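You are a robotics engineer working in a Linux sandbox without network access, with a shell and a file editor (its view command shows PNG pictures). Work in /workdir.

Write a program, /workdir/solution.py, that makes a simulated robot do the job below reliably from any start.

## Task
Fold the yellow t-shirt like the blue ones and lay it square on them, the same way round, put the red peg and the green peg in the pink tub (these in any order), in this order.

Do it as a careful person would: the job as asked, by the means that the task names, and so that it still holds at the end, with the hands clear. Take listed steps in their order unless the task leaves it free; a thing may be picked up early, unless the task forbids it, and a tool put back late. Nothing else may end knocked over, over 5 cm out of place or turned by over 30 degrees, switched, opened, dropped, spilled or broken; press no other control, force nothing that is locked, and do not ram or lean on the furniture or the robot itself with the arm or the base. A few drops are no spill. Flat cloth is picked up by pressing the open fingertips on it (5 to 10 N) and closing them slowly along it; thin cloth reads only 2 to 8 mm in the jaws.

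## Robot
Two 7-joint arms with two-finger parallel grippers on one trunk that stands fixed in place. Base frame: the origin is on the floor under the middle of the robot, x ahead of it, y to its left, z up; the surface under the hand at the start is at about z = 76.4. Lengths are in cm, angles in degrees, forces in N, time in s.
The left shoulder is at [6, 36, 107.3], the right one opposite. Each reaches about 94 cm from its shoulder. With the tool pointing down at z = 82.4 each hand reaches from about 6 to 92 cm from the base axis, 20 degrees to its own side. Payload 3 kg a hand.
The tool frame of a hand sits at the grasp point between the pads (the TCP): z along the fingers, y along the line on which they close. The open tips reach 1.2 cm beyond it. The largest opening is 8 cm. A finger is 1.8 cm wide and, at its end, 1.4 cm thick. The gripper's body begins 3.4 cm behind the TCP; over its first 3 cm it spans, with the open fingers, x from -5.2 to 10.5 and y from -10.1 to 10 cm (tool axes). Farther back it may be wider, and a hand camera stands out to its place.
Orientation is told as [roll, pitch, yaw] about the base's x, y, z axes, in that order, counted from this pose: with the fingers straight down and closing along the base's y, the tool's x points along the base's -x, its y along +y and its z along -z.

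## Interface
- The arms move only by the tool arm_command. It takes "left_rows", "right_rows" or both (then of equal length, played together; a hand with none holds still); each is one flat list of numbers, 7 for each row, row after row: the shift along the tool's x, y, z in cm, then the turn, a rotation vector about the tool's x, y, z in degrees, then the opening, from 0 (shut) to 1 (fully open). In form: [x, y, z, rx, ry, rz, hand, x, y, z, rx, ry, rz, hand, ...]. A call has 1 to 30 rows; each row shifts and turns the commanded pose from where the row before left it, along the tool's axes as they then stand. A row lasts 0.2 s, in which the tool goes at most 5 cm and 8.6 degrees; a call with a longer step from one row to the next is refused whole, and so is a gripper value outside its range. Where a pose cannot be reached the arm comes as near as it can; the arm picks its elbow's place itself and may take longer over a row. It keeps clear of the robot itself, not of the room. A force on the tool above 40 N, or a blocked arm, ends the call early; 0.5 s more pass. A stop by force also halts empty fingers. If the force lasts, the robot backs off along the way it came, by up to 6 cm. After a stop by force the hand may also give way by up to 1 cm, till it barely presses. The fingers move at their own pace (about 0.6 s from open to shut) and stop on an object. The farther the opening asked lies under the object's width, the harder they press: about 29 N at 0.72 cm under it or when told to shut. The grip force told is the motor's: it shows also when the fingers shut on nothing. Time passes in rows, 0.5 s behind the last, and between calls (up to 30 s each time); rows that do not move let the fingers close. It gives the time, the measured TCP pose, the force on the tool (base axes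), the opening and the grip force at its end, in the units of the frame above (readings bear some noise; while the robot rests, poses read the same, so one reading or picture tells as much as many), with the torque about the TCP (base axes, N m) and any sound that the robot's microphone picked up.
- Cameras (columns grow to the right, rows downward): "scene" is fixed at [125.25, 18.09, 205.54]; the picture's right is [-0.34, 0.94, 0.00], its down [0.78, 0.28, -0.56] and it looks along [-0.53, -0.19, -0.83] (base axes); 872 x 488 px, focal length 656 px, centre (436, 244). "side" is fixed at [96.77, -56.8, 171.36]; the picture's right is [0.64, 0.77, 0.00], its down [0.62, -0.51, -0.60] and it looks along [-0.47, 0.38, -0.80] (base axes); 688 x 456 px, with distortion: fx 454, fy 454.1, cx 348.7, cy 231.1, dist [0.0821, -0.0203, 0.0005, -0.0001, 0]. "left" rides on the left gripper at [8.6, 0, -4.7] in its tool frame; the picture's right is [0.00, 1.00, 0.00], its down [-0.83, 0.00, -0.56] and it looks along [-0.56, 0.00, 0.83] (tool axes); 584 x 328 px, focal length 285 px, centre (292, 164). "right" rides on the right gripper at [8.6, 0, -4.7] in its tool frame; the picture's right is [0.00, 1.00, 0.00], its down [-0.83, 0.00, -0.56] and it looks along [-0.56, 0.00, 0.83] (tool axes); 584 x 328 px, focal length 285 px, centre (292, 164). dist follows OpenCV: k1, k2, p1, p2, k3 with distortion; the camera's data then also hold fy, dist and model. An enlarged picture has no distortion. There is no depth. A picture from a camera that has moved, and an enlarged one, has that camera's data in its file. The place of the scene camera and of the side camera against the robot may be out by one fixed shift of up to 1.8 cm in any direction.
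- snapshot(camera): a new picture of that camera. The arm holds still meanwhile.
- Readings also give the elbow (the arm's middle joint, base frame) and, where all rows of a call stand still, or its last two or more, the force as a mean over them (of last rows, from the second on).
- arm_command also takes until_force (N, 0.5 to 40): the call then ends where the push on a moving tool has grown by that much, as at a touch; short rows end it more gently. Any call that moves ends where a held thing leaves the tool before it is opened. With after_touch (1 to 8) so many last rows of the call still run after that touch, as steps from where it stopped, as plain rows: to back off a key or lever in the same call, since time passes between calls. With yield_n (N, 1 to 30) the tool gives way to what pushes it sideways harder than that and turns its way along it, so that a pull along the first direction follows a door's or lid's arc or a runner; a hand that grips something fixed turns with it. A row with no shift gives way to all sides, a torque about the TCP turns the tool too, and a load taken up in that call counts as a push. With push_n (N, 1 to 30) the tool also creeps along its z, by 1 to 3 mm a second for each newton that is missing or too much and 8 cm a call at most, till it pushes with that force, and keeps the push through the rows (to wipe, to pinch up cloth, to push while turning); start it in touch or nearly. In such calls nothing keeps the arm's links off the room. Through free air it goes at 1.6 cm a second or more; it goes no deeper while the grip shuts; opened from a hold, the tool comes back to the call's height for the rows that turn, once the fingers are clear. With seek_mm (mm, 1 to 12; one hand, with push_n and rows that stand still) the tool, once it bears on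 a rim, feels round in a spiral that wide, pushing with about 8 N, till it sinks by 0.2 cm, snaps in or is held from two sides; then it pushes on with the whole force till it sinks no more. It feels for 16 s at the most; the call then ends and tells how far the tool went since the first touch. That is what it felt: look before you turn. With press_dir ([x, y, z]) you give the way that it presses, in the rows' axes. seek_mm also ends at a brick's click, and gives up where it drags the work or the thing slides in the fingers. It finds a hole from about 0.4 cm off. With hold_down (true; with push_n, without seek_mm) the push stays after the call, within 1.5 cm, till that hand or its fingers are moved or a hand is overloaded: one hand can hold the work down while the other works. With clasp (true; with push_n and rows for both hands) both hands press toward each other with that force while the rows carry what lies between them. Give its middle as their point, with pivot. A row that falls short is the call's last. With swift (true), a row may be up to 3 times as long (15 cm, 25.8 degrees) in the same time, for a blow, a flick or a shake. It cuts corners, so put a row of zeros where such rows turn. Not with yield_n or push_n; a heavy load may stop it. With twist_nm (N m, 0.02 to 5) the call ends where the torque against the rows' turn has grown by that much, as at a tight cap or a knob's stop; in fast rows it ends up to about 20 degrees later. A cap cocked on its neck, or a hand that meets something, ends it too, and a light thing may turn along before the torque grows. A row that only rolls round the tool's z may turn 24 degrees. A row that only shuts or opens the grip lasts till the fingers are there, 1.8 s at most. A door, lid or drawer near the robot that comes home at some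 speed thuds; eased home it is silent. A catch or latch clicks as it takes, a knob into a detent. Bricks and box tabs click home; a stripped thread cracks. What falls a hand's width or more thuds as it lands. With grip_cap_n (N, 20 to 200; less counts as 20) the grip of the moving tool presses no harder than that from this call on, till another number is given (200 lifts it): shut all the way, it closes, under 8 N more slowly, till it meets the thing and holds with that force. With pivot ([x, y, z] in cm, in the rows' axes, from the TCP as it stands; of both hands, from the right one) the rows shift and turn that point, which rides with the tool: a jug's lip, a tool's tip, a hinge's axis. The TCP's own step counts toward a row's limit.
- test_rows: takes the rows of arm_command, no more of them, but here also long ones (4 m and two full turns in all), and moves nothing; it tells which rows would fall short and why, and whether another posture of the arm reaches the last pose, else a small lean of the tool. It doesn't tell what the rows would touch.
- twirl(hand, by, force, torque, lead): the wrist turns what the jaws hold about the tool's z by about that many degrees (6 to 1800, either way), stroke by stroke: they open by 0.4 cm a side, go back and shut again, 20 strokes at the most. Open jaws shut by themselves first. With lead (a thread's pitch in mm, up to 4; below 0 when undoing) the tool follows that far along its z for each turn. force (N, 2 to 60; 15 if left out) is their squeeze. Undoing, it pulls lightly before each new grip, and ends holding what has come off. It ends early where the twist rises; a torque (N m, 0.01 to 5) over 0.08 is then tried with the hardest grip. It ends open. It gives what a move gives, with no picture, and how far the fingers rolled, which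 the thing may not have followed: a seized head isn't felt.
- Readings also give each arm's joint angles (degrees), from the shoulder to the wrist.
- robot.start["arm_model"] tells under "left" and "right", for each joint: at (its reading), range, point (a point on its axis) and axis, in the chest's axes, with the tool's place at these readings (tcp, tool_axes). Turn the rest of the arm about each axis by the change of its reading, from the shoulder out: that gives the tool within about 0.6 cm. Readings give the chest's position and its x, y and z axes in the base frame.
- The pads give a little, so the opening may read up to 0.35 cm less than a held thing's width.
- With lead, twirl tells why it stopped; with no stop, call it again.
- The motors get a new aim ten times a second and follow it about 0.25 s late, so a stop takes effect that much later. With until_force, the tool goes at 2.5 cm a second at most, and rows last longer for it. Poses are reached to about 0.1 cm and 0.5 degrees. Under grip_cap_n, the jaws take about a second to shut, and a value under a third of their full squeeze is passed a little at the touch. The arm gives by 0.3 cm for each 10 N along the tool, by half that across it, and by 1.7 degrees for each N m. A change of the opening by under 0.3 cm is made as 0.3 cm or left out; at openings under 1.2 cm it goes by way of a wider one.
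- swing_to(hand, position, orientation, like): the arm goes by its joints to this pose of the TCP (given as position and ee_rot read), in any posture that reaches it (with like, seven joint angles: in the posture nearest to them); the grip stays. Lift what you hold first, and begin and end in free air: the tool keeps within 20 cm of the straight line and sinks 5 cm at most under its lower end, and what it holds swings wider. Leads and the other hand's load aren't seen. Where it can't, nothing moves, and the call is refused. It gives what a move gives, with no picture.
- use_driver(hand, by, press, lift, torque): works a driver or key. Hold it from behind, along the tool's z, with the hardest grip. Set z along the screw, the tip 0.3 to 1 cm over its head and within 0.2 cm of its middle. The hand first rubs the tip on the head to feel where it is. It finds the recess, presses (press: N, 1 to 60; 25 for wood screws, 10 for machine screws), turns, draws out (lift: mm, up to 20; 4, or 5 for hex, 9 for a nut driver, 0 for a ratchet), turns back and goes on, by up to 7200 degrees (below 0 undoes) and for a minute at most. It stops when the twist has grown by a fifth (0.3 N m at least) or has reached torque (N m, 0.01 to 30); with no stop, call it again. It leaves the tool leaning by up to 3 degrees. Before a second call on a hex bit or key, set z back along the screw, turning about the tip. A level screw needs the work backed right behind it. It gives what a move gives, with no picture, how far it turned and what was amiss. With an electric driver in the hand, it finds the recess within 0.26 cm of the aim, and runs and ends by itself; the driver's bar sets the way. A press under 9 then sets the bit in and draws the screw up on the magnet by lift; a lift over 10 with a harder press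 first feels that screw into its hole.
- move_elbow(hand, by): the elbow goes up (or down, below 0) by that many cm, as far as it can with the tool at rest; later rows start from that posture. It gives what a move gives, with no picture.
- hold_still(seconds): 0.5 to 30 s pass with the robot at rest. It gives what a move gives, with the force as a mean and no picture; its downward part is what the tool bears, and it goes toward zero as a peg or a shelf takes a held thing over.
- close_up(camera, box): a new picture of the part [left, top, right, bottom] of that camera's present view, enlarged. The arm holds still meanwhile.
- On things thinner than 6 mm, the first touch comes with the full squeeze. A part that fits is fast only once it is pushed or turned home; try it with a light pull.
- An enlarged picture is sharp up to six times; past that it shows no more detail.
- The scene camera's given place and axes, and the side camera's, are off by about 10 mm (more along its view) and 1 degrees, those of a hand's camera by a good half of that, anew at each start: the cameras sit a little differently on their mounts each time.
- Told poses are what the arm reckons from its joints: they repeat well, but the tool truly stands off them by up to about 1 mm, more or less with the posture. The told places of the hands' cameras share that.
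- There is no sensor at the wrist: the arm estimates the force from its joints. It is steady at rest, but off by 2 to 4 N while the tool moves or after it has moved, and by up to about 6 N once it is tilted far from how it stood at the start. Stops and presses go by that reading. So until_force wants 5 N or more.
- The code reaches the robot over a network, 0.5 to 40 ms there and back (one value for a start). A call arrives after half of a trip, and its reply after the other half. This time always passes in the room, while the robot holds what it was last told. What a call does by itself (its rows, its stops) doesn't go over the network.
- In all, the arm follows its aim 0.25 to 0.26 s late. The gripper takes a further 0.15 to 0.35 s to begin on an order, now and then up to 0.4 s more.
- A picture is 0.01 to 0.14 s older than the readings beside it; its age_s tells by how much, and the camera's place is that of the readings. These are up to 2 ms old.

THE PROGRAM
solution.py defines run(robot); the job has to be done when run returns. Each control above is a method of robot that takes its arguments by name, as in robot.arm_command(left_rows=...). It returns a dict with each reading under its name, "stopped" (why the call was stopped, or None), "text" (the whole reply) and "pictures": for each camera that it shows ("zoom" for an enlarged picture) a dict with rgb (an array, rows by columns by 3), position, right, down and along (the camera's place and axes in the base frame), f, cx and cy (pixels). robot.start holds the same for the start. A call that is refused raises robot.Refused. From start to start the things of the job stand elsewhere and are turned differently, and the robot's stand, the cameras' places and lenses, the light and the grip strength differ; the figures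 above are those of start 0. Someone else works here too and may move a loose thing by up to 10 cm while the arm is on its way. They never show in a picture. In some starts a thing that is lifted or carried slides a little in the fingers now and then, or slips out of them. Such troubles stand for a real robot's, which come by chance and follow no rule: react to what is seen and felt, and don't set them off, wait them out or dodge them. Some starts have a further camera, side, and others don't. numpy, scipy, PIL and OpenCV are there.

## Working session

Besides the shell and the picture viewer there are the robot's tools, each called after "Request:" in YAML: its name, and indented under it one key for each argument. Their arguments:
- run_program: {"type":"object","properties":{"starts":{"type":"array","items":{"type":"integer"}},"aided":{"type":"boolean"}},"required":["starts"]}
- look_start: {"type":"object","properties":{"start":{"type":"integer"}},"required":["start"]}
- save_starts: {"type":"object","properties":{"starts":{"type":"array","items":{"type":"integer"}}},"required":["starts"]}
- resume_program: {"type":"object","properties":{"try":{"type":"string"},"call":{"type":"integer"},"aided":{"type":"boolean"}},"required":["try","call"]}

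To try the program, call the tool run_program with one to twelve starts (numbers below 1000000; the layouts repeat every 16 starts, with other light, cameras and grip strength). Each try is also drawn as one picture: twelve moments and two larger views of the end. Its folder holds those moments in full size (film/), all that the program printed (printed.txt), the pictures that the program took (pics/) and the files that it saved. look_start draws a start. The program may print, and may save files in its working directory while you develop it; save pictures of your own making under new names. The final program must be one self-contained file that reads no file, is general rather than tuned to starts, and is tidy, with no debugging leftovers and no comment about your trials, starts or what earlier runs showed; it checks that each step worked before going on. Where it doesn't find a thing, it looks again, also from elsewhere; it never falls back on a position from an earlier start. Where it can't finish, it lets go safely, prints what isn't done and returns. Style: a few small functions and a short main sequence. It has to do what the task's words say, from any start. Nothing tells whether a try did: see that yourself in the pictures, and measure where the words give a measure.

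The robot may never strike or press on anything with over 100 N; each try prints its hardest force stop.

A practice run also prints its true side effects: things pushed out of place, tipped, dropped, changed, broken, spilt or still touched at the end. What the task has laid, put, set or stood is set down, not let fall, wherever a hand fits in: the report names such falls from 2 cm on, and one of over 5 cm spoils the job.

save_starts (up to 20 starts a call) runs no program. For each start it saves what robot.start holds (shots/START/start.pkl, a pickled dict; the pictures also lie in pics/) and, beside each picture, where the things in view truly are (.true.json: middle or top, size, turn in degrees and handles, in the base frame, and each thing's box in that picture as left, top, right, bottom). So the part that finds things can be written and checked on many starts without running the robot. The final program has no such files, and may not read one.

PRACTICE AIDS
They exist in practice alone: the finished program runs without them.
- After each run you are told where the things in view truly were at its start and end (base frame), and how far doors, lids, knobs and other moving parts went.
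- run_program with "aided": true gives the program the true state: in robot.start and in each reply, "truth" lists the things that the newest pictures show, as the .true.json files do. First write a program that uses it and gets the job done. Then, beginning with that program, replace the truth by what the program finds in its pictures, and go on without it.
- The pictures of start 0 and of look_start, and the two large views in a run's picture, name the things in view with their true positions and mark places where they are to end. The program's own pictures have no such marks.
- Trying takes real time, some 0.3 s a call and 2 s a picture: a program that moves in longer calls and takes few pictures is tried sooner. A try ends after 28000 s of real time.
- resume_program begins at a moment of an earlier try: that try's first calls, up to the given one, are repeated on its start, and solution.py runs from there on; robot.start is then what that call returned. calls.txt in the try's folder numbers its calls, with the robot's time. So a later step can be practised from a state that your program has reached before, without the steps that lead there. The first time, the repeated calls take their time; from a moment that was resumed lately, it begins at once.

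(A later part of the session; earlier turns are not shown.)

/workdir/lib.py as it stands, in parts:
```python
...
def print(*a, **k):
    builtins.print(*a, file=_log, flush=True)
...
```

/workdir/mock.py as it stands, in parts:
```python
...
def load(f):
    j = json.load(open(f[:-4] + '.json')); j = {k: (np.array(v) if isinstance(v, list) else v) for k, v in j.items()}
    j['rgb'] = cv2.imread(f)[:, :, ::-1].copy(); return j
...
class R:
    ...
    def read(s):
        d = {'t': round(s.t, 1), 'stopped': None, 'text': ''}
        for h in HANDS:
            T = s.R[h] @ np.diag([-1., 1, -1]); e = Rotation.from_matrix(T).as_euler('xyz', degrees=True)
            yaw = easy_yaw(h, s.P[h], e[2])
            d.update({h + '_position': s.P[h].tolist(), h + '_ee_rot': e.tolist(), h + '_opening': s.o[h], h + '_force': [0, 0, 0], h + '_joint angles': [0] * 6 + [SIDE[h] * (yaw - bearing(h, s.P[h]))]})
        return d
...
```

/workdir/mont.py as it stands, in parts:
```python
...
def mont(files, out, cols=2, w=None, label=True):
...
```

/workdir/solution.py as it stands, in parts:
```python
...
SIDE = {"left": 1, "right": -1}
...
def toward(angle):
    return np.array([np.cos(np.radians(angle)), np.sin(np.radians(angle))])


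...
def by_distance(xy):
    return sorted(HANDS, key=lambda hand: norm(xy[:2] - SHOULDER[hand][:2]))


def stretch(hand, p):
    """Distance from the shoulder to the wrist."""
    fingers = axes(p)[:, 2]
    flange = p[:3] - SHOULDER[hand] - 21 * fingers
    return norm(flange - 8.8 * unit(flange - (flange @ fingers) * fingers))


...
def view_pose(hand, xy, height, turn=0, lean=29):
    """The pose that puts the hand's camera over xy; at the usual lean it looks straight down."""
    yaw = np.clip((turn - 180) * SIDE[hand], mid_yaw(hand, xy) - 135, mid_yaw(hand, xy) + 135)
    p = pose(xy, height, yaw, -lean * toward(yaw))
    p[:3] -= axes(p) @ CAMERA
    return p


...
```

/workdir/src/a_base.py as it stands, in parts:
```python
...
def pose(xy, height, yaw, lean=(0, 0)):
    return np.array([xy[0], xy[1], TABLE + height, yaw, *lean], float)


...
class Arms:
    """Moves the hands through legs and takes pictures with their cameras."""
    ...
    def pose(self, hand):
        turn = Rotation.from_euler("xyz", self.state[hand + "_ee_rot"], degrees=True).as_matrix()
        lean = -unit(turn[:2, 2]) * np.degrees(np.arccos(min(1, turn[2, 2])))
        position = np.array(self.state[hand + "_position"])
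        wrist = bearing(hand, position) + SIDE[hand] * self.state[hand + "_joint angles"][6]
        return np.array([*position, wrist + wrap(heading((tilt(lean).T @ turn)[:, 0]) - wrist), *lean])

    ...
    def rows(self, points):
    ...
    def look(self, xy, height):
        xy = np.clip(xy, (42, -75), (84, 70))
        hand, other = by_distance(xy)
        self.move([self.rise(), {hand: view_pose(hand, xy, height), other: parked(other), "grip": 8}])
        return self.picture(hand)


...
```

```bash
cd /workdir; cat src/d_pegs.py; cat build.py; cat dev.py 2>/dev/null || cat src/dev.py
```

```text
# ---------------------------------------------------------------- pegs

def peg_grasps(room, hand, mask, gap):
    """Paths to grasps across the peg whose fingers keep clear of its neighbours, the plainest first."""
    middle, angle, _, _ = rectangle(mask)
    floor = sample(room.heights["board"], middle)[0]
    options = product((0, 15, -15, 30, -30, 45, -45), (0, 12, -12, 24, -24, 34, -34), (0, 1, -1), (0, 180))
    for skew, lean, shift, flip in sorted(options, key=lambda o: abs(o[0]) + abs(o[1]) + 12 * abs(o[2])):
        yaw = easy_yaw(hand, middle, angle + flip + skew)
        grasp = pose(middle + shift * toward(angle), floor + TIP + 0.2, yaw, lean * toward(yaw))
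        fingers = [grasp[:2] + along * toward(yaw) + side * (gap / 2 + out) * toward(yaw + 90)
                   for along, out, side in product((-0.9, 0.9), (0, 1.4), (1, -1))]
        if room.height(fingers, but=("board",)).max() < 0.5:
            yield route(hand, grasp, hover=2)


def take_peg(arms, room, name):
    """Pick the peg up; gives the hand, its grasp, and the way from there to the peg's middle along its yaw."""
    place = room.pegs.get(name, room.tub)
    rgb, mask = find(arms, name, lambda rgb: peg(rgb, name, place), place, 26, 1.8)
    room.pegs[name] = centre(mask)
    room.heights.pop(name, None)
    dev.log("   peg", name, rectangle(mask)); dev.show("peg", rgb, mask)  # dev
    for gap, hand in product((4, 2.9), by_distance(room.tub)):
        paths = choose(arms, room, {hand: peg_grasps(room, hand, mask, gap)})
        if paths:
            break
    else:
        raise Trouble(f"the {name} cannot be reached")
    grasp = paths[hand][-1]
    approach(arms, paths, gap)
    arms.touch(hand, drawn_back(grasp, -1.2))
    arms.jaws([hand], 0)
    grasp = arms.pose(hand)
    arms.follow([{hand: drawn_back(grasp, 6), "step": 2.5}])
    if not 0.7 < arms.opening(hand) < 2.6:
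        raise Trouble(f"the {name} is not in the fingers")
    return hand, grasp, (rectangle(mask)[0] - grasp[:2]) @ toward(grasp[3])


def set_in_tub(arms, room, hand, grasp, offset):
    """Lower the held peg into the tub until it touches, across a peg that already lies there; else put it back."""
    slope = grasp[4:] @ toward(grasp[3])

    def paths():
        for share, yaw in product((1, 0.5, 0), sorted(range(-180, 180, 10), key=lambda yaw: -abs(wrap(yaw - room.last_peg, 180)))):
            lean = share * np.clip(slope, -12, 12) * toward(yaw)
            low = eased(hand, pose(room.tub - offset * toward(yaw), TUB_FLOOR + TIP + 0.2, easy_yaw(hand, room.tub, yaw), lean), True)
            if abs(wrap(yaw - room.last_peg, 180)) > 45 or not share:
                yield [eased(hand, raised(arms.pose(hand), 13)), eased(hand, raised(low, 12)), raised(low, 8), low]

    chosen = choose(arms, room, {hand: paths()})
    if chosen:
        *way, low = chosen[hand]
        arms.follow([{hand: p} for p in way])
        arms.touch(hand, raised(low, TUB_FLOOR + TIP - 0.2))
        if arms.pose(hand)[2] < TABLE + TUB_RIM + 0.6 + abs(slope - low[4:] @ toward(low[3])) / 20:
            arms.release([hand], arms.opening(hand) + 1)
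            room.last_peg = low[3]
            return
        arms.follow([{hand: p} for p in way[::-1]])
    arms.follow([{hand: drawn_back(grasp, 6)}, {hand: drawn_back(grasp, 0.2), "step": 1.5}])
    arms.release([hand], arms.opening(hand) + 1)


def pegs_in_tub(arms, room):
    """Look into the tub; gives the names of the pegs seen in it."""
    rgb, tub = find(arms, "pink tub", pink, room.pile if room.tub is None else room.tub, 26, TUB_RIM)
    room.tub = centre(tub)
    room.note("tub", tub, TUB_RIM, 0.25)
    inside = norm(GRID - room.tub, axis=-1) < 3.8
    masks = {"red peg": coloured(rgb, 4, 11, 0.45), "green peg": rgb[..., 1] > rgb[..., 0]}
    areas = {name: (mask & inside).sum() * CELL ** 2 for name, mask in masks.items()}
    dev.log("   tub", room.tub, rectangle(tub), areas)  # dev
    dev.show("tub", rgb, tub)  # dev
    return [name for name in PEGS if areas[name] > 1]


def stow_pegs(arms, room):
    """Put pegs into the tub until both are seen in it."""
    for attempt in range(10):
        stowed = pegs_in_tub(arms, room)
        left = [name for name in PEGS if name not in stowed]
        if not left:
            return
        try:
            set_in_tub(arms, room, *take_peg(arms, room, left[attempt // 3 % len(left)]))
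        except Trouble:
            dev.log("TROUBLE", sys.exc_info()[1])  # dev
            let_go(arms, room)
    raise Trouble("a peg would not go into the tub")


# ---------------------------------------------------------------- the job

def let_go(arms, room):
    """Bring down whatever the hands hold, open them and lift them clear."""
    holding = [hand for hand in HANDS if arms.grip[hand] == 0 and arms.opening(hand) >= 0.1]
    low = {}
    for hand in holding:
        p = arms.pose(hand)
        low[hand] = drawn_back(p, -max(0, min(room.clearance(p) - 2, p[2] - TABLE - room.height(p)[0] - 3)))
    if low:
        arms.move([low])
    arms.release(HANDS, 3.2)


def run(robot):
    robot = dev.Spy(robot)  # dev
    arms, room = Arms(robot), Room()
    steps = [("finding the things", survey), ("folding the t-shirt onto the pile", fold_shirt), ("putting the pegs in the tub", stow_pegs)]
    try:
        while steps:
            if dev.late(): return  # dev
            steps[0][1](arms, room)
            steps.pop(0)
    except Trouble as trouble:
        print(f"Not done: {', '.join(name for name, _ in steps)} ({trouble}).")
        dev.log("NOT DONE", trouble)  # dev
        let_go(arms, room)
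    arms.move([arms.rise(), {hand: parked(hand) for hand in HANDS}])
import sys, glob, re
src = ''.join(open(f).read() for f in sorted(glob.glob('/workdir/src/[a-z]_*.py')))
if len(sys.argv) > 1 and sys.argv[1] == 'final':
    src = ''.join(l for l in src.splitlines(True) if not l.rstrip().endswith('# dev'))
    assert 'dev.' not in src
elif len(sys.argv) > 1:
    src += '\n\n' + open(sys.argv[1]).read()
open('/workdir/solution.py', 'w').write(src); compile(src, 'solution.py', 'exec'); print(len(src.splitlines()), 'lines')
"""Practice harness: logs calls and the truth, saves debug pictures."""
import glob, os, re, time, builtins, json, cv2, numpy as np
np.set_printoptions(precision=1, suppress=True)
T0 = time.time()
LIMIT = 4800
def log(*a, **k):
    with open('log.txt', 'a') as f: builtins.print(*a, file=f)
def start_no():
    m = re.search(r'start(\d+)', os.getcwd()); return int(m.group(1)) if m else 0
def late(): return time.time() - T0 > LIMIT
count = [0]
def save(name, rgb):
    count[0] += 1; log(f'   [d{count[0]:02d}_{name}]'); cv2.imwrite(f'd{count[0]:02d}_{name}.png', np.ascontiguousarray(rgb[:, :, ::-1]))
def cell(xy): return np.round((np.asarray(xy) - (10, -110)) / .25).astype(int)
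def show(name, rgb, mask=None, polys=(), pts=(), whole=False):
    im = rgb.copy()
    np.savez_compressed(f'm{count[0] + 1:02d}_{name}.npz', mask=mask)
    cv2.imwrite(f'p{count[0] + 1:02d}_{name}.png', rgb[:, :, ::-1])
    cv2.drawContours(im, cv2.findContours(mask.astype(np.uint8), 0, 1)[0], -1, (0, 255, 0), 1)
    for p in polys: cv2.polylines(im, [cell(p)[:, ::-1].astype(np.int32)], True, (0, 0, 255), 1)
    for p in pts: cv2.circle(im, tuple(int(v) for v in cell(p[:2])[::-1]), 3, (255, 0, 0), -1)
    if not whole and mask.any():
        lo, hi = np.argwhere(mask).min(0), np.argwhere(mask).max(0); r, c = (lo + hi) // 2
        k = 2 if max(hi - lo) < 105 else 1
        im = np.pad(im, ((150, 150), (150, 150), (0, 0)))[r + 150 - 110 // k:r + 150 + 110 // k, c + 150 - 130 // k:c + 150 + 130 // k]
        im = cv2.resize(im, (260, 220), interpolation=cv2.INTER_CUBIC)
    save(name, im)
def scene(arms): arms.robot.snapshot(camera='scene')
class Late(Exception): pass
class Spy:
    def __init__(s, robot):
        s.r = robot; s.start = robot.start; s.Refused = robot.Refused; s.n = 0; s.truth = robot.start.get('truth')
    def __getattr__(s, name):
        def call(**kw):
            if os.path.exists('/workdir/STOP'): raise Late()
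            r = getattr(s.r, name)(**kw); s.n += 1
            if name in ('snapshot', 'close_up'):
                s.truth = r.get('truth') or s.truth
                y = [t for t in r.get('truth') or [] if t['name'] == 'yellow t-shirt']
                log(f'#{s.n} {name} {kw}', *([y[0]['own_corners'], y[0]['neck'], y[0]['lies_open'], y[0]['top_z']] if y else []))
                if r.get('truth'): json.dump(r['truth'], open(f'truth{s.n:03d}.json', 'w'))
            elif name == 'test_rows':
                if 'short' in r['text']: log(f'#{s.n} test', r['text'][:170].replace('\n', ' '))
            elif 't' in r:
                hs = [h for h in ('left', 'right') if h + '_rows' in kw or kw.get('hand') == h]
                log(f"#{s.n} t={r['t']} real {time.time() - T0:.0f}", *[f"{h[0]}{len(kw.get(h + '_rows', [])) // 7}: {np.array(r[h+'_position'])} {np.round(r[h+'_ee_rot'])} F{np.array(r[h+'_force'])} o{r[h+'_opening']} j{np.round(r[h+'_joint angles'][:3]).astype(int)}" for h in hs], {k: v for k, v in kw.items() if 'rows' not in k} or '', r['stopped'] or '', *[l for l in re.sub(r'(left|right) joints allow[^]]*]', '', r['text']).split('\n') if (':' not in l[:24] or 'sound' in l or 'short' in l) and l.strip() and 'joints allow' not in l])
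            return r
        return call
why = []
def restore(S, robot, run):
    """Arms and Room for a resumed try."""
    import pickle, ast
    arms = S['Arms'](robot); k = start_no(); text = open(f'/workdir/runs/{run}_start{k}/log.txt').read()
    for hand, m in zip(('left', 'right'), re.findall(r'calib (\[.*?\])', text)): arms.mount[hand] = np.array(ast.literal_eval(m))
    f = f'/workdir/cache/room{k}.pkl'
    if not os.path.exists(f):
        S['calibrate'] = lambda *a: None
        room = S['Room'](); S['survey'](arms, room); pickle.dump(room.__dict__, open(f, 'wb'))
    room = S['Room'](); room.__dict__.update(pickle.load(open(f, 'rb'))); room.held = []
    return arms, room
def zoom(arms, name, xyz, cams=('scene', 'side'), half=34):
    for cam in cams:
        if cam == 'side' and not glob.glob(f'/workdir/runs/*_start{start_no()}/pics/000_side.png'): continue
        if cam not in CAMS: CAMS[cam] = arms.robot.snapshot(camera=cam)['pictures'][cam]
        p = CAMS[cam]; r = np.array(xyz) - p['position']; z = r @ p['along']; u, v = p['cx'] + p['f'] * (r @ p['right']) / z, p['cy'] + p['f'] * (r @ p['down']) / z
        w = half * p['f'] / z; H, W = p['rgb'].shape[:2]
        u, v = np.clip(u, w, W - w), np.clip(v, .8 * w, H - .8 * w)
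        im = arms.robot.close_up(camera=cam, box=[int(u - w), int(v - .8 * w), int(u + w), int(v + .8 * w)])['pictures']['zoom']['rgb']
        count[0] += 1; cv2.imwrite(f'z{count[0]:02d}_{name}_{cam}.png', im[:, :, ::-1])
CAMS = {}
P = {}
def next_params():
    q = json.load(open('/workdir/queue.json')); P.update(q.pop(0)); json.dump(q, open('/workdir/queue.json', 'w')); log('PARAMS', P)
def watch(arms, onward, steps):
    done = 0
    for k in P['watch']:
        arms.follow([{**leg, 'step': step} for leg, step in zip(onward[done:k], steps[done:k])]); done = k
        zoom(arms, f'leg{k}', np.mean([p[:3] for p in onward[k - 1].values()], 0) - (0, 0, 8), half=24)
    return onward[done:], steps[done:]
```

```bash
cd /workdir; cat mont.py; python3 - <<'E'
import sys, glob, json, cv2, numpy as np
sys.path.insert(0,'.')
from mont import mont
fs=sorted(glob.glob('runs/025_start76/pics/*_right.png')+glob.glob('runs/025_start76/pics/*_left.png'))
print(len(fs))
ims=[]
for f in fs[2:26]:
    im=cv2.imread(f); cv2.putText(im,f.split('/')[-1],(5,20),0,0.7,(0,0,255),2); ims.append(im)
mont(ims,'v/m.png',4,1600)
print(open(fs[12].replace('.png','.json')).read())
E
```

```text
import cv2, sys, numpy as np
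def mont(files, out, cols=2, w=None, label=True):
    ims=[cv2.imread(f) if isinstance(f,str) else f for f in files]
    w=w or max(i.shape[1] for i in ims)
    ims=[cv2.resize(i,(w,int(i.shape[0]*w/i.shape[1])),interpolation=cv2.INTER_AREA if i.shape[1]>w else cv2.INTER_CUBIC) for i in ims]
    if label:
        for i,f in zip(ims,files):
            if isinstance(f,str): cv2.putText(i,f.split('/')[-1][:-4],(3,14),0,.5,(255,255,255),1,cv2.LINE_AA)
    rows=[]
    for k in range(0,len(ims),cols):
        r=ims[k:k+cols]; h=max(i.shape[0] for i in r)
        row=np.zeros((h,w*cols,3),np.uint8)
        for j,i in enumerate(r): row[:i.shape[0],j*w:(j+1)*w]=i
        rows.append(row)
    cv2.imwrite(out,np.vstack(rows))
if __name__=='__main__':
    mont(sys.argv[3:],'/workdir/v/m.png',int(sys.argv[1]),int(sys.argv[2]))
85
{"position": [67.3, -15.09, 110.88], "right": [-0.8746, 0.4798, 0.0691], "down": [0.4845, 0.8613, 0.153], "along": [0.0138, 0.1672, -0.9858], "f": 285.4, "cx": 292.0, "cy": 164.0, "age_s": 0.083}
```

View /workdir/v/m.png

```text
read_image /workdir/v/m.png failed: ret.returncode=1, ret.stderr=b'convert: the picture is 6400x5388 pixels; each side may be at most 4096\n'
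```

```bash
cd /workdir; python3 - <<'E'
import sys, glob, json, cv2, numpy as np
sys.path.insert(0,'.')
from mont import mont
fs=sorted(glob.glob('runs/025_start76/pics/*_right.png')+glob.glob('runs/025_start76/pics/*_left.png'))
mont(fs[2:26],'v/m.png',4,400)
for f in fs[2:26]: print(f[-13:], json.load(open(f.replace('.png','.json')))['position'])
E
```

```text
/003_left.png [51.99, 20.01, 134.34]
/005_left.png [65.12, 60.4, 136.27]
006_right.png [65.36, -11.74, 136.16]
/009_left.png [64.86, 60.12, 108.37]
010_right.png [64.87, -11.43, 108.38]
/012_left.png [69.36, 71.65, 102.38]
013_right.png [69.49, -23.06, 102.41]
/016_left.png [65.78, 59.84, 108.43]
017_right.png [65.49, -11.31, 108.3]
/025_left.png [66.69, 56.78, 111.73]
033_right.png [67.3, -15.09, 110.88]
041_right.png [67.83, -15.7, 111.39]
049_right.png [68.3, -16.34, 111.82]
057_right.png [68.63, -16.43, 112.47]
/065_left.png [53.24, 56.1, 116.14]
072_right.png [68.75, -17.43, 113.11]
080_right.png [69.61, -18.2, 113.98]
/088_left.png [52.18, 54.11, 118.49]
104_right.png [70.84, -17.52, 117.99]
112_right.png [71.49, -17.2, 118.5]
120_right.png [71.63, -17.27, 118.98]
/128_left.png [47.33, 53.51, 122.99]
136_right.png [71.78, -18.68, 119.81]
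143_right.png [72.74, -19.42, 120.64]
```

View /workdir/v/m.png

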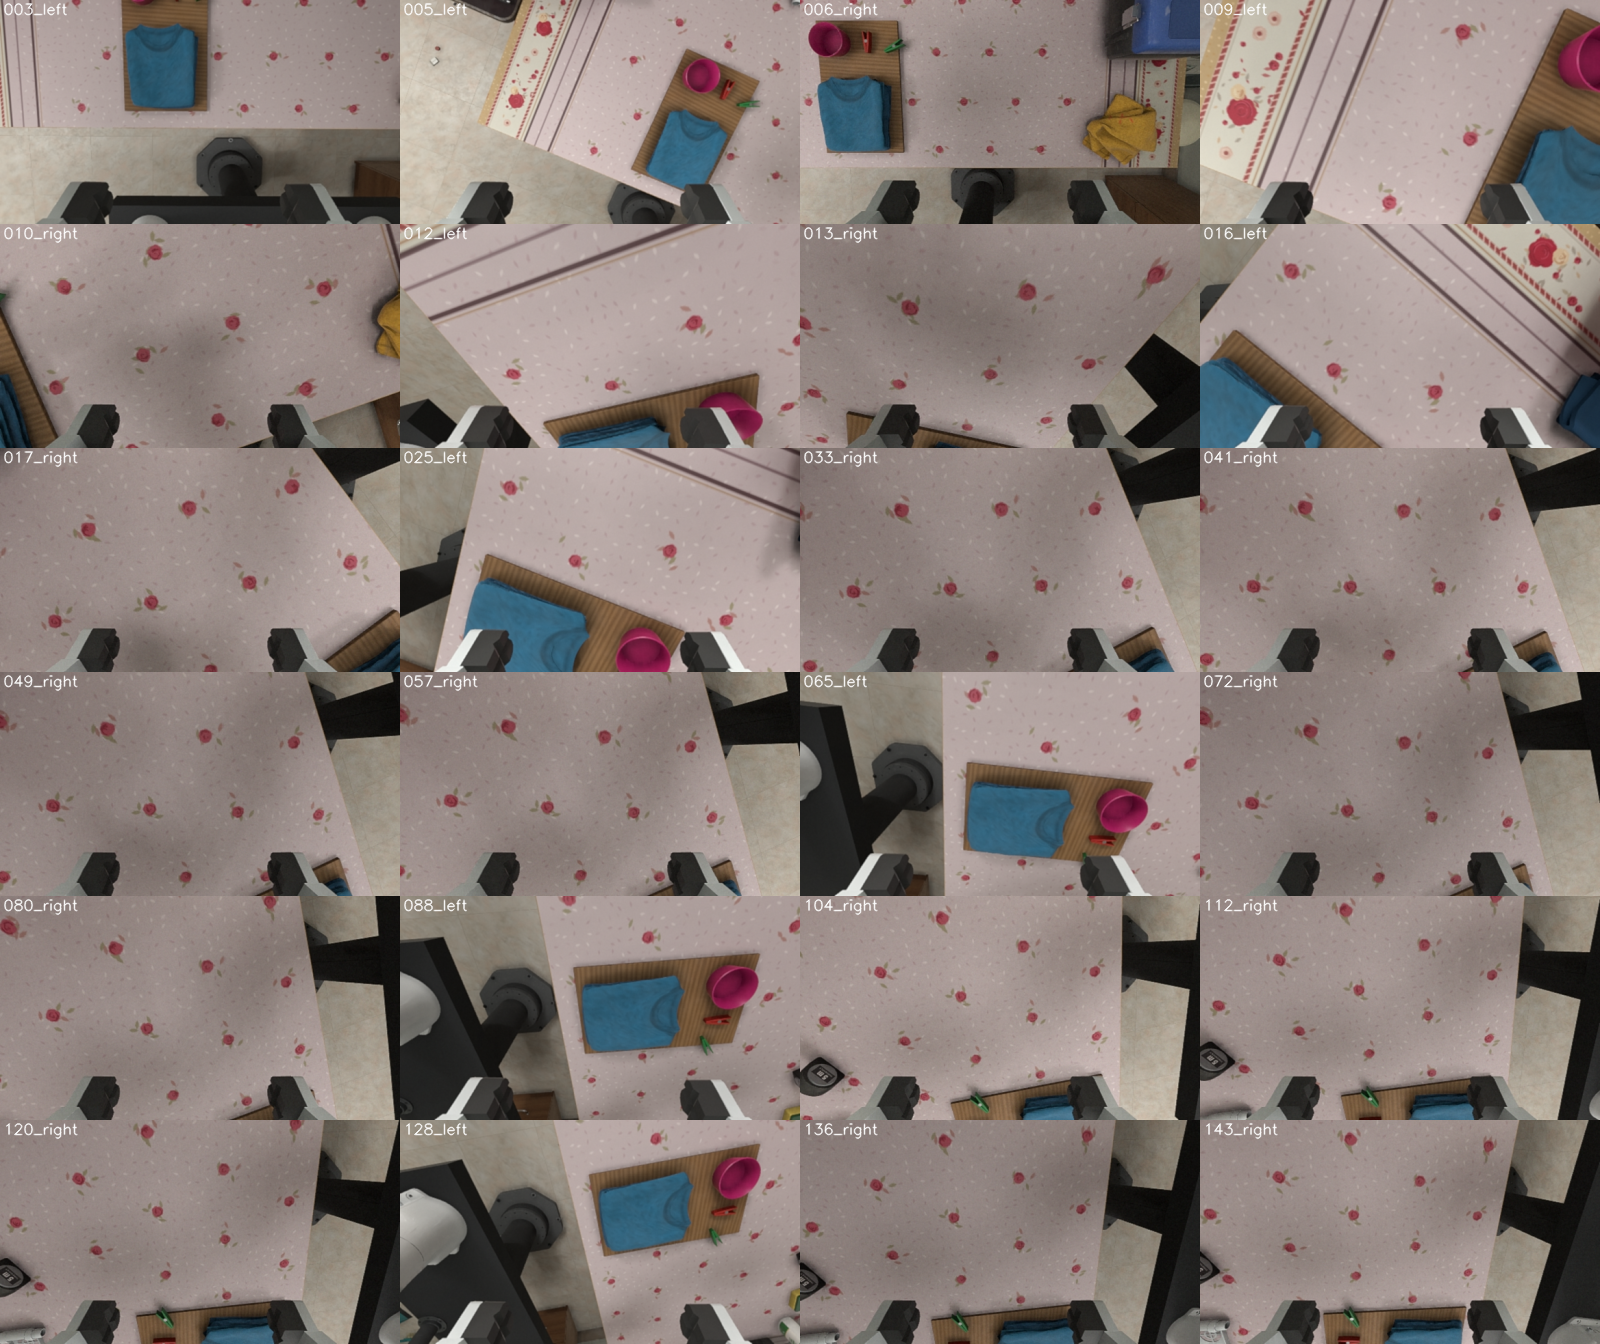

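```bash
cd /workdir; cat > diag76.py <<'E'
def run(robot):
    s = robot.start
    print({k: v for k, v in s.items() if k not in ('pictures', 'arm_model', 'truth', 'text')})
    print(s.get('text'))
    import pickle
    m = s.get('arm_model')
    if m: print(m)
    robot = dev.Spy(robot)
    arms = Arms(robot)
    if 'left_position' not in s:
        arms.state = robot.hold_still(seconds=0.5)
    print(arms.pose('left'), arms.pose('right'))
    send = arms.send
    def spy(rows, **o):
        ok = send(rows, **o)
        print('---', {h: np.round(r[0], 1).tolist() for h, r in rows.items()}); print(arms.state['text'])
        return ok
    arms.send = spy
    arms.look((69.3, 22.4), 58)
E
python3 build.py diag76.py; ls runs | tail -15; tail -5 runs/025_start76/calls.txt
```

```text
1036 lines
024_start61
024_start62
024_start63
025_start64
025_start66
025_start69
025_start70
025_start71
025_start72
025_start74
025_start75
025_start76
025_start77
025_start78
025_start79
910 488.4 s arm_command
911 489.1 s arm_command
912 489.8 s arm_command
913 491.3 s arm_command
914 492.0 s arm_command
```

Request:
resume_program:
  try: "025_start76"
  call: 12
  aided: true

```text
start 76: the program ran to its end; ended at 25 s after 7 calls; force stops 0; side effects: none; picture: runs/026_start76/film.png
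truly, at the start (base frame, cm): yellow t-shirt middle [54.5, -49.9, 78.6], its own corners (two of the hem, then the upper outer ends) [[49.3, -51.9, 76.7], [54.9, -49.4, 76.6], [57.3, -56.4, 76.5], [50.9, -38.2, 76.6]], the middle of its top edge [59.3, -46.8, 76.6], 22% lying open; red peg middle [80.5, 26.5, 78.0], turned 0.0 degrees; pink tub top [80.5, 36.0, 77.6], turned -90.0 degrees; green peg middle [79.2, 18.7, 78.0], turned -63.0 degrees; folded blue t-shirt middle [59.6, 30.5, 80.3], turned -89.0 degrees; folded blue t-shirt middle [59.5, 29.6, 78.2], turned -91.0 degrees; washing board middle [67.0, 30.0, 76.8], turned -90.0 degrees; peg tub middle [80.5, 36.0, 79.2], turned -90.0 degrees; right tool box catch middle [83.8, -42.7, 89.6], turned to 0.0 degrees (shut 0.0, open 100.0)
truly, at the end (base frame, cm): yellow t-shirt middle [54.5, -49.9, 78.6], its own corners (two of the hem, then the upper outer ends) [[49.3, -51.9, 76.7], [54.9, -49.4, 76.6], [57.3, -56.4, 76.5], [50.9, -38.2, 76.6]], the middle of its top edge [59.3, -46.8, 76.6], 22% lying open; red peg middle [80.5, 26.5, 78.0], turned 0.0 degrees; pink tub top [80.5, 36.0, 77.6], turned -90.0 degrees; green peg middle [79.2, 18.7, 78.0], turned -63.0 degrees; peg tub middle [80.5, 36.0, 79.2], turned -90.0 degrees; folded blue t-shirt middle [59.6, 30.5, 80.3], turned -89.0 degrees; washing board middle [67.0, 30.0, 76.8], turned -90.0 degrees; folded blue t-shirt middle [59.5, 29.6, 78.2], turned -91.0 degrees; right tool box catch middle [83.8, -42.7, 89.6], turned to 0.0 degrees (shut 0.0, open 100.0)
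truly, parts that move: right tool box catch turns from 0 (shut) to 100 (open) degrees: 0 at the start, 0 to 0 on the way, 0 at the end
 -17.22, 109.29]
right hand out of reach, approached as far as the arm can: row 1 (row 1: joint 4 at its end (1 is at the shoulder); short by 3.5 cm and 3.0 degrees)
left joints allow a turn about the tool's z of: [130.0, -230.0]
right joints allow a turn about the tool's z of: [140.0, -180.0]
chest position: [0.02, -0.02, 107.3]
chest axes: [[1.0, 0.0, 0.0], [0.0, 1.0, 0.0001], [0.0, -0.0001, 1.0]]
--- {'left': [-0.1, -0.1, -0.2, -0.2, -0.3, 0.8, 1.0], 'right': [3.4, 0.0, 1.0, 0.4, -2.1, -1.2, 1.0]}
t: 24.1
left_position: [68.25, 50.87, 104.1]
left_ee_rot: [-4.3, 22.3, -70.7]
left_force: [2.0, -0.3, -2.1]
left_ft_torque: [0.21, 0.02, -0.14]
left_opening: 8.0
left_finger_force: 0.1
left_joint angles: [39.9, 37.5, -60.8, 92.2, 10.5, 73.6, -90.1]
left_elbow: [27.78, 27.11, 129.9]
right_position: [68.11, -8.82, 100.5]
right_ee_rot: [0.9, 29.0, 51.2]
right_force: [0.8, -0.3, -1.4]
right_ft_torque: [0.0, 0.15, -0.12]
right_opening: 8.0
right_finger_force: 0.1
right_joint angles: [25.3, 75.4, 45.6, 5.6, -56.7, 127.5, -26.7]
right_elbow: [32.5, -17.01, 109.7]
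right hand out of reach, approached as far as the arm can: row 1 (row 1: joint 4 at its end (1 is at the shoulder); short by 3.5 cm and 2.0 degrees)
left joints allow a turn about the tool's z of: [130.0, -230.0]
right joints allow a turn about the tool's z of: [140.0, -180.0]
chest position: [0.0, -0.01, 107.3]
chest axes: [[1.0, 0.0, 0.0001], [0.0, 1.0, 0.0], [-0.0001, 0.0, 1.0]]
--- {'left': [-0.1, -0.0, -0.1, 0.0, -0.0, 0.4, 1.0], 'right': [3.4, 0.1, 1.0, 0.4, -2.1, -1.2, 1.0]}
t: 25.1
left_position: [68.3, 50.86, 104.06]
left_ee_rot: [-4.9, 22.3, -70.9]
left_force: [1.9, -0.9, -0.9]
left_ft_torque: [0.25, -0.1, -0.06]
left_opening: 8.0
left_finger_force: 0.0
left_joint angles: [39.4, 37.9, -60.5, 91.5, 10.7, 74.4, -90.3]
left_elbow: [28.01, 27.2, 129.8]
right_position: [68.03, -8.85, 100.57]
right_ee_rot: [0.9, 29.0, 51.2]
right_force: [2.2, 0.5, -1.3]
right_ft_torque: [-0.17, 0.17, -0.1]
right_opening: 8.0
right_finger_force: 0.0
right_joint angles: [25.3, 75.7, 50.6, 5.1, -61.8, 127.9, -26.8]
right_elbow: [32.11, -16.62, 110.01]
right hand out of reach, approached as far as the arm can: row 1 (row 1: joint 4 at its end (1 is at the shoulder); short by 3.5 cm and 2.0 degrees)
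left joints allow a turn about the tool's z of: [130.0, -230.0]
right joints allow a turn about the tool's z of: [140.0, -180.0]
chest position: [0.01, -0.01, 107.3]
chest axes: [[1.0, 0.0, 0.0], [0.0, 1.0, 0.0], [0.0, 0.0, 1.0]]
```

```bash
cd /workdir; cut -c1-900 runs/026_start76/printed.txt | head -70; cat runs/026_start76/log.txt; echo; grep -h "^#[0-9]* t=" runs/024_start60/log.txt | head -12 | cut -c1-330; ls runs | grep -E "start(12|28|44|60)$"
```

```text
{'stopped': None, 't': 19.1, 'left_position': [69.03, 55.96, 100.08], 'left_ee_rot': [0.1, 30.0, -50.1], 'left_force': [0.4, 0.4, -0.5], 'left_ft_torque': [0.02, -0.17, -0.08], 'left_opening': 8.0, 'left_finger_force': 0.1, 'left_joint angles': [32.2, 50.1, -61.2, 83.0, 14.2, 78.8, -75.7], 'left_elbow': [32.51, 27.79, 124.49], 'right_position': [68.79, -7.39, 100.02], 'right_ee_rot': [-0.2, 29.4, 50.3], 'right_force': [-0.1, 0.3, -1.6], 'right_ft_torque': [-0.08, 0.07, 0.05], 'right_opening': 8.0, 'right_finger_force': 0.0, 'right_joint angles': [26.3, 64.5, 8.1, 25.3, -18.8, 117.7, -23.5], 'right_elbow': [34.2, -20.8, 113.5], "left joints allow a turn about the tool's z of": [150.0, -210.0], "right joints allow a turn about the tool's z of": [0.0, 0.0], 'chest position': [0.01, -0.01, 107.3], 'chest axes': [[1.0, 0.0001, -0.0001], [-0.0001, 1.0, 0.0], [0.0001, 0.0, 1.0]]}
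t: 19.1
left_position: [69.03, 55.96, 100.08]
left_ee_rot: [0.1, 30.0, -50.1]
left_force: [0.4, 0.4, -0.5]
left_ft_torque: [0.02, -0.17, -0.08]
left_opening: 8.0
left_finger_force: 0.1
left_joint angles: [32.2, 50.1, -61.2, 83.0, 14.2, 78.8, -75.7]
left_elbow: [32.51, 27.79, 124.49]
right_position: [68.79, -7.39, 100.02]
right_ee_rot: [-0.2, 29.4, 50.3]
right_force: [-0.1, 0.3, -1.6]
right_ft_torque: [-0.08, 0.07, 0.05]
right_opening: 8.0
right_finger_force: 0.0
right_joint angles: [26.3, 64.5, 8.1, 25.3, -18.8, 117.7, -23.5]
right_elbow: [34.2, -20.8, 113.5]
left joints allow a turn about the tool's z of: [150.0, -210.0]
right joints allow a turn about the tool's z of: [0.0, 0.0]
chest position: [0.01, -0.01, 107.3]
chest axes: [[1.0, 0.0001, -0.0001], [-0.0001, 1.0, 0.0], [0.0001, 0.0, 1.0]]
{'left': {'at': [11.36, 11.18, 5.17, 104.4, -1.12, 64.43, 16.88], 'range': [[-164.0, 164.0], [-99.0, 99.0], [-164.0, 164.0], [6.0, 174.0], [-164.0, 164.0], [-33.0, 179.0], [-209.0, 119.0]], 'point': [[6.0, 36.0, 0.0], [6.0, 36.0, 0.0], [12.01, 34.79, 31.0], [19.76, 32.48, 29.41], [56.36, 21.52, 20.3], [56.36, 21.52, 20.3], [64.79, 18.96, 9.61]], 'axis': [[0.0, 0.0, -1.0], [0.1969, 0.9804, 0.0], [-0.1901, 0.0382, -0.981], [0.2828, 0.959, -0.0175], [-0.8634, 0.2624, 0.431], [0.2909, 0.9568, 0.0002], [-0.0007, 0.0, 1.0]], 'slides': [False, False, False, False, False, False, False], 'tcp': [64.8, 18.96, -0.39], 'tool_axes': [[-1.0, 0.0006, -0.0007], [0.0006, 1.0, 0.0], [0.0007, 0.0, -1.0]]}, 'right': {'at': [4.71, -17.8, 4.77, 134.71, 1.64, 63.05, 8.5], 'range': [[-164.0, 164.0], [-99.0, 99.0], [-164.0, 164.0], [6.0, 174.0], [-164.0, 164.0], [-33.0, 179.0], [-209.0, 119.0]], 'point': [[6.0, 
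[ 69.   56.  100.1 -50.1 -19.2  23.1] [ 68.8  -7.4 100.   50.4 -18.6 -22.8]
--- {'left': [0.0, 0.0, 0.0, 0.0, 0.0, 0.0, 1.0], 'right': [0.0, 0.0, 0.0, 0.0, 0.0, 0.0, 1.0]}
t: 20.3
left_position: [68.76, 54.17, 101.45]
left_ee_rot: [-2.3, 27.3, -57.7]
left_force: [0.8, 1.4, -0.6]
left_ft_torque: [-0.14, -0.06, 0.07]
left_opening: 8.0
left_finger_force: 0.0
left_joint angles: [34.9, 45.8, -61.0, 86.4, 13.1, 77.1, -81.1]
left_elbow: [30.99, 27.4, 126.51]
right_position: [68.05, -8.58, 100.44]
right_ee_rot: [0.3, 29.1, 50.9]
right_force: [-0.1, 0.3, -2.1]
right_ft_torque: [-0.11, 0.14, -0.02]
right_opening: 8.0
right_finger_force: 0.0
right_joint angles: [26.4, 75.0, 27.9, 5.7, -39.9, 126.7, -26.9]
right_elbow: [33.31, -18.09, 108.5]
right hand out of reach, approached as far as the arm can: row 2 (row 2: joint 4 at its end (1 is at the shoulder); short by 1.3 cm and 1.0 degrees)
left joints allow a turn about the tool's z of: [140.0, -220.0]
right joints allow a turn about the tool's z of: [140.0, -180.0]
chest position: [0.0, 0.0, 107.3]
chest axes: [[1.0, -0.0002, 0.0001], [0.0002, 1.0, -0.0001], [-0.0001, 0.0001, 1.0]]
--- {'left': [-0.6, -1.2, -1.8, -1.6, -2.2, 6.3, 1.0], 'right': [4.2, 0.0, 1.3, 0.3, -2.8, -1.5, 1.0]}
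t: 21.8
left_position: [68.47, 52.45, 102.83]
left_ee_rot: [-3.5, 24.7, -64.3]
left_force: [-0.4, -0.3, -1.2]
left_ft_torque: [0.15, -0.33, -0.26]
left_opening: 8.0
left_finger_force: 0.1
left_joint angles: [37.7, 41.4, -61.0, 89.8, 11.9, 75.0, -85.7]
left_elbow: [29.3, 27.1, 128.41]
right_position: [68.08, -8.68, 100.42]
right_ee_rot: [0.3, 29.1, 50.9]
right_force: [0.5, -0.1, -0.4]
right_ft_torque: [-0.06, 0.12, -0.17]
right_opening: 8.0
right_finger_force: 0.1
right_joint angles: [26.1, 75.1, 32.6, 5.7, -44.6, 126.9, -26.8]
right_elbow: [33.1, -17.81, 108.68]
right hand out of reach, approached as far as the arm can: row 1 (row 1: joint 4 at its end (1 is at the shoulder); short by 4.3 cm and 3.0 degrees)
left joints allow a turn about the tool's z of: [140.0, -230.0]
right joints allow a turn about the tool's z of: [140.0, -180.0]
chest position: [0.01, -0.01, 107.3]
chest axes: [[1.0, 0.0, 0.0], [0.0, 1.0, 0.0], [0.0, 0.0, 1.0]]
#1 t=20.3 real 35 l20: [ 68.8  54.2 101.5] [ -2.  27. -58.] F[ 0.8  1.4 -0.6] o8.0 j[ 35  46 -61] r20: [ 68.   -8.6 100.4] [ 0. 29. 51.] F[-0.1  0.3 -2.1] o8.0 j[26 75 28]   right hand out of reach, approached as far as the arm can: row 2 (row 2: joint 4 at its end (1 is at the shoulder); short by 1.3 cm and 1.0 degrees)
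#2 t=21.8 real 38 l18: [ 68.5  52.5 102.8] [ -4.  25. -64.] F[-0.4 -0.3 -1.2] o8.0 j[ 38  41 -61] r18: [ 68.1  -8.7 100.4] [ 0. 29. 51.] F[ 0.5 -0.1 -0.4] o8.0 j[26 75 33]   right hand out of reach, approached as far as the arm can: row 1 (row 1: joint 4 at its end (1 is at the shoulder); short by 4.3 cm and 3.0 degrees)
#3 t=22.6 real 40 l18: [ 68.4  51.5 103.5] [ -4.  23. -68.] F[ 0.3  0.7 -2. ] o8.0 j[ 39  39 -61] r18: [ 68.1  -8.7 100.4] [ 0. 29. 51.] F[1.8 0.  1.5] o8.0 j[26 75 34]   right hand out of reach, approached as far as the arm can: row 1 (row 1: joint 4 at its end (1 is at the shoulder); short by 3.5 cm and 3.0 degrees)
#4 t=23.4 real 42 l18: [ 68.3  51.1 103.8] [ -4.  23. -70.] F[-0.2 -0.2 -1.2] o8.0 j[ 40  38 -61] r18: [ 68.1  -8.7 100.5] [ 1. 29. 51.] F[ 1.5  0.  -1.1] o8.0 j[26 75 41]   right hand out of reach, approached as far as the arm can: row 1 (row 1: joint 4 at its end (1 is at the shoulder); short by 3.5 cm and 3.0 degrees)
#5 t=24.1 real 44 l18: [ 68.2  50.9 104.1] [ -4.  22. -71.] F[ 2.  -0.3 -2.1] o8.0 j[ 40  38 -61] r18: [ 68.1  -8.8 100.5] [ 1. 29. 51.] F[ 0.8 -0.3 -1.4] o8.0 j[25 75 46]   right hand out of reach, approached as far as the arm can: row 1 (row 1: joint 4 at its end (1 is at the shoulder); short by 3.5 cm and 2.0 degrees)
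#6 t=25.1 real 46 l18: [ 68.3  50.9 104.1] [ -5.  22. -71.] F[ 1.9 -0.9 -0.9] o8.0 j[ 39  38 -60] r18: [ 68.   -8.8 100.6] [ 1. 29. 51.] F[ 2.2  0.5 -1.3] o8.0 j[25 76 51]   right hand out of reach, approached as far as the arm can: row 1 (row 1: joint 4 at its end (1 is at the shoulder); short by 3.5 cm and 2.0 degrees)
#7 snapshot {'camera': 'left'} [[49.3, -51.9, 76.7], [54.9, -49.4, 76.6], [57.3, -56.4, 76.5], [50.9, -38.2, 76.6]] [59.3, -46.8, 76.6] 0.22 82.9

#1 t=5.7 real 5 l25: [ 46.7  20.  126.2] [ -0.  29. 180.] F[-0.2 -1.3  1.3] o7.99 j[ 30 -37  -3] r25: [ 36.  -50.  112.2] [ 0. -0. 70.] F[-0.6 -0.9  2.3] o7.99 j[  1 -45 -21]  
#3 t=10.1 real 11 l15: [ 59.6  58.2 128. ] [   0.   29. -157.] F[1.7 0.6 0.2] o7.99 j[ 21 -17 -38] r15: [ 59.1 -11.9 128.1] [  0.  29. 180.] F[-0.1 -0.8  0.7] o7.99 j[ 40 -11 -12]  
#6 t=12.8 real 15 l6: [ 59.1  58.1 100. ] [  -0.   30. -158.] F[ 2.1 -0.1  1.7] o7.99 j[ 24   3 -46] r6: [ 59.2  -9.7 100. ] [ -0.  30. 160.] F[-1.  -1.9  1.4] o7.99 j[36  6 -8]  
#9 t=15.1 real 19 l8: [65.8 63.8 97.1] [   0.    4. -110.] F[ 0.1  0.9 -0.6] o7.99 j[ 14  31 -44] r8: [ 65.8 -15.4  97.2] [  0.   4. 110.] F[-0.4  0.   1.6] o7.99 j[28 20 -9]  
#12 t=17.6 real 23 l9: [ 68.  56. 100.] [  1.  30. -50.] F[-0.7  2.3 -1.9] o7.99 j[ 34  49 -62] r9: [68.1 -7.4 99.9] [-0. 30. 50.] F[-4.  -1.9  2.3] o7.99 j[ 35  58 -16]  
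#15 t=24.5 real 33 l20: [ 63.2  22.5 126.3] [   0.   29. -180.] F[ 0.2 -1.1  1.6] o7.99 j[ 73 -18 -51] r20: [ 36.1 -50.  112.5] [ 0.  0. 70.] F[-2.4 -0.4  2.8] o7.99 j[ 21 -52 -35]  
#17 t=29.4 real 39 l16: [ 36.1  50.  112.3] [ -0.  -0. -70.] F[1.4 1.6 0.1] o7.99 j[ 21 -52 -36] r16: [ 77.1 -21.9 126.3] [ -0.  29. 180.] F[ 0.4 -0.5  1.8] o7.99 j[ 57  23 -57]  
#19 t=31.6 real 42 l7: [ 36.   49.9 112.3] [  0.   0. -70.] F[2.2 0.2 0.5] o7.99 j[ 20 -53 -35] r7: [ 61.2 -44.4 126.2] [  0.  29. 171.] F[ 0.5 -3.5  2.9] o7.99 j[ 55 -30 -52]  
#22 t=38.9 real 52 l30: [ 36.   49.9 112.3] [ -0.  -0. -70.] F[ 0.9  0.4 -2.2] o3.44 j[ 20 -52 -35] r30: [ 51.4 -41.   93.7] [  2.  -2. -50.] F[-0.3 -2.3  2.6] o3.37 j[ 20  -5 -26]  
#23 t=40.2 real 54 l3: [ 36.   50.  112.4] [  0.   0. -70.] F[ 1.8  0.8 -1.5] o3.44 j[ 20 -53 -35] r3: [ 50.3 -40.7  90.4] [ -0.   0. -73.] F[ 0.3 -2.9  4. ] o3.37 j[ 19   0 -25]  
#24 t=41.5 real 58 r3: [ 50.3 -40.7  80.4] [ -0.  -0. -72.] F[ 0.2 -1.   2.4] o3.37 j[ 18  17 -20]  
#25 t=47.2 real 113 r17: [ 50.4 -40.7  78.5] [  0.  -0. -72.] F[-1.4  0.4  9.9] o0.32 j[ 15  21 -17] {'push_n': 8} 
005_start12
013_start12
014_start12
018_start12
022_start28
023_start44
024_start60
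```

```bash
cd /workdir; grep -l "joint 4 at its end" runs/*/log.txt; grep -h "^#[0-9]* t=.*out of reach" runs/02[234]*/log.txt | sed 's/.*\(left\|right\) hand out of reach/\1/' | cut -c1-200 | sed 's/row [0-9]*//g; s/short by.*//' | sort | uniq -c; python3 build.py final; python3 - <<'E'
import sys; sys.path.insert(0,'/workdir')
import numpy as np, glob, json, re
from solution import *
for pile in [(40,20),(45,10),(52,20),(59.5,30),(60,35),(62,30),(50,40)]:
    pile=np.array(pile,float); out=[]
    for hand,spot in {"left": pile + (6, 30), "right": pile + (6, -42)}.items():
        for height, turn, lean in ((60, 0, 29), (32, 20, 30), (26, 70, 4), (32, 130, 30)):
            back = height * np.tan(np.radians(29 - lean))
            out.append(round(stretch(hand,view_pose(hand, spot - back * toward((turn - 180) * SIDE[hand]), height, turn, lean)),1))
    for shift in ((10, -8), (24, -52)):
        xy=np.clip(pile+shift,(42,-75),(84,70)); h=by_distance(xy)[0]; out.append(round(stretch(h,view_pose(h,xy,58)),1))
    print(pile,out)
for H in (58,50,45,26):
    print(H)
    for x in (42,60,75,84):
        print(x,[round(stretch(by_distance(np.array((x,y)))[0],view_pose(by_distance(np.array((x,y)))[0],np.array((x,y),float),H))) for y in range(-75,71,10)])
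E
ls runs/025_start64/film
```

```text
runs/023_start38/log.txt
runs/023_start39/log.txt
runs/023_start45/log.txt
runs/026_start76/log.txt
      2 left, approached as far as the arm can:  (: joint 3, 7 at its end (1 is at the shoulder); 
     16 left, approached as far as the arm can:  (: the arm would meet the other arm; 
      6 right, approached as far as the arm can:  (: joint 1 at its end (1 is at the shoulder); 
      2 right, approached as far as the arm can:  (: joint 1, 2 at its end (1 is at the shoulder); 
      8 right, approached as far as the arm can:  (: joint 4 at its end (1 is at the shoulder); 
     18 right, approached as far as the arm can:  (: joint 4, 7 at its end (1 is at the shoulder); 
984 lines
[40. 20.] [np.float64(39.9), np.float64(19.7), np.float64(36.6), np.float64(44.1), np.float64(40.7), np.float64(24.6), np.float64(35.3), np.float64(51.3), np.float64(44.6), np.float64(48.1)]
[45. 10.] [np.float64(41.3), np.float64(23.1), np.float64(38.9), np.float64(49.8), np.float64(41.4), np.float64(24.4), np.float64(38.5), np.float64(51.8), np.float64(52.1), np.float64(51.9)]
[52. 20.] [np.float64(46.5), np.float64(30.8), np.float64(47.6), np.float64(55.7), np.float64(47.1), np.float64(34.3), np.float64(46.6), np.float64(61.6), np.float64(51.5), np.float64(57.4)]
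[59.5 30. ] [np.float64(53.9), np.float64(40.9), np.float64(57.9), np.float64(63.6), np.float64(55.1), np.float64(45.6), np.float64(56.4), np.float64(72.5), np.float64(53.7), np.float64(64.9)]
[60. 35.] [np.float64(55.8), np.float64(43.4), np.float64(60.5), np.float64(65.0), np.float64(57.4), np.float64(48.9), np.float64(58.6), np.float64(75.4), np.float64(53.1), np.float64(66.4)]
[62. 30.] [np.float64(55.7), np.float64(43.2), np.float64(60.2), np.float64(66.1), np.float64(56.8), np.float64(47.7), np.float64(58.7), np.float64(74.7), np.float64(55.6), np.float64(65.3)]
[50. 40.] [np.float64(51.1), np.float64(37.3), np.float64(54.6), np.float64(56.8), np.float64(54.0), np.float64(45.0), np.float64(52.3), np.float64(70.1), np.float64(45.3), np.float64(60.0)]
58
42 [45, 40, 37, 36, 35, 37, 40, 45, 45, 40, 37, 35, 36, 37, 40]
60 [55, 50, 47, 46, 45, 46, 49, 53, 53, 49, 46, 45, 46, 47, 50]
75 [65, 61, 59, 57, 56, 57, 60, 63, 63, 60, 57, 56, 57, 59, 61]
84 [72, 69, 66, 64, 64, 65, 67, 70, 70, 67, 65, 64, 64, 66, 69]
50
42 [39, 34, 31, 29, 28, 30, 33, 39, 39, 33, 30, 28, 29, 31, 34]
60 [50, 46, 42, 40, 40, 41, 44, 49, 49, 44, 41, 40, 40, 42, 46]
75 [61, 57, 54, 53, 52, 53, 56, 60, 60, 56, 53, 52, 53, 54, 57]
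84 [69, 65, 62, 61, 60, 61, 63, 67, 67, 63, 61, 60, 61, 62, 65]
45
42 [36, 31, 27, 24, 24, 25, 30, 36, 36, 30, 25, 24, 24, 27, 31]
60 [48, 43, 40, 37, 37, 38, 41, 46, 46, 41, 38, 37, 37, 40, 43]
75 [60, 55, 52, 51, 50, 51, 54, 58, 58, 54, 51, 50, 51, 52, 55]
84 [67, 63, 61, 59, 58, 59, 62, 65, 65, 62, 59, 58, 59, 61, 63]
26
42 [30, 23, 18, 14, 13, 15, 21, 29, 29, 21, 15, 13, 14, 18, 23]
60 [43, 38, 34, 32, 31, 32, 36, 41, 41, 36, 32, 31, 32, 34, 38]
75 [56, 52, 48, 46, 46, 47, 50, 54, 54, 50, 47, 46, 46, 48, 52]
84 [64, 60, 57, 55, 55, 56, 58, 62, 62, 58, 56, 55, 55, 57, 60]
00_0s.png
01_18s.png
02_39s.png
03_64s.png
04_87s.png
05_105s.png
06_140s.png
07_179s.png
08_221s.png
09_265s.png
10_313s.png
11_354s.png
```

```bash
cd /workdir; cat > ends.py <<'E'
import sys, glob, json, cv2, numpy as np
from mont import mont
run=sys.argv[1]; ims=[]
for d in sorted(glob.glob(f'runs/{run}_start*'), key=lambda d:int(d.split('start')[1])):
    f=cv2.imread(d+'/film.png'); im=f[-380:].copy(); cv2.putText(im,d.split('_')[1],(5,45),0,1,(255,255,255),2); ims.append(im)
a,b=int(sys.argv[2]),int(sys.argv[3])
mont(ims[a:b],'v/m.png',1,1280)
E
python3 ends.py 025 0 4
```

```text
(no output)
```

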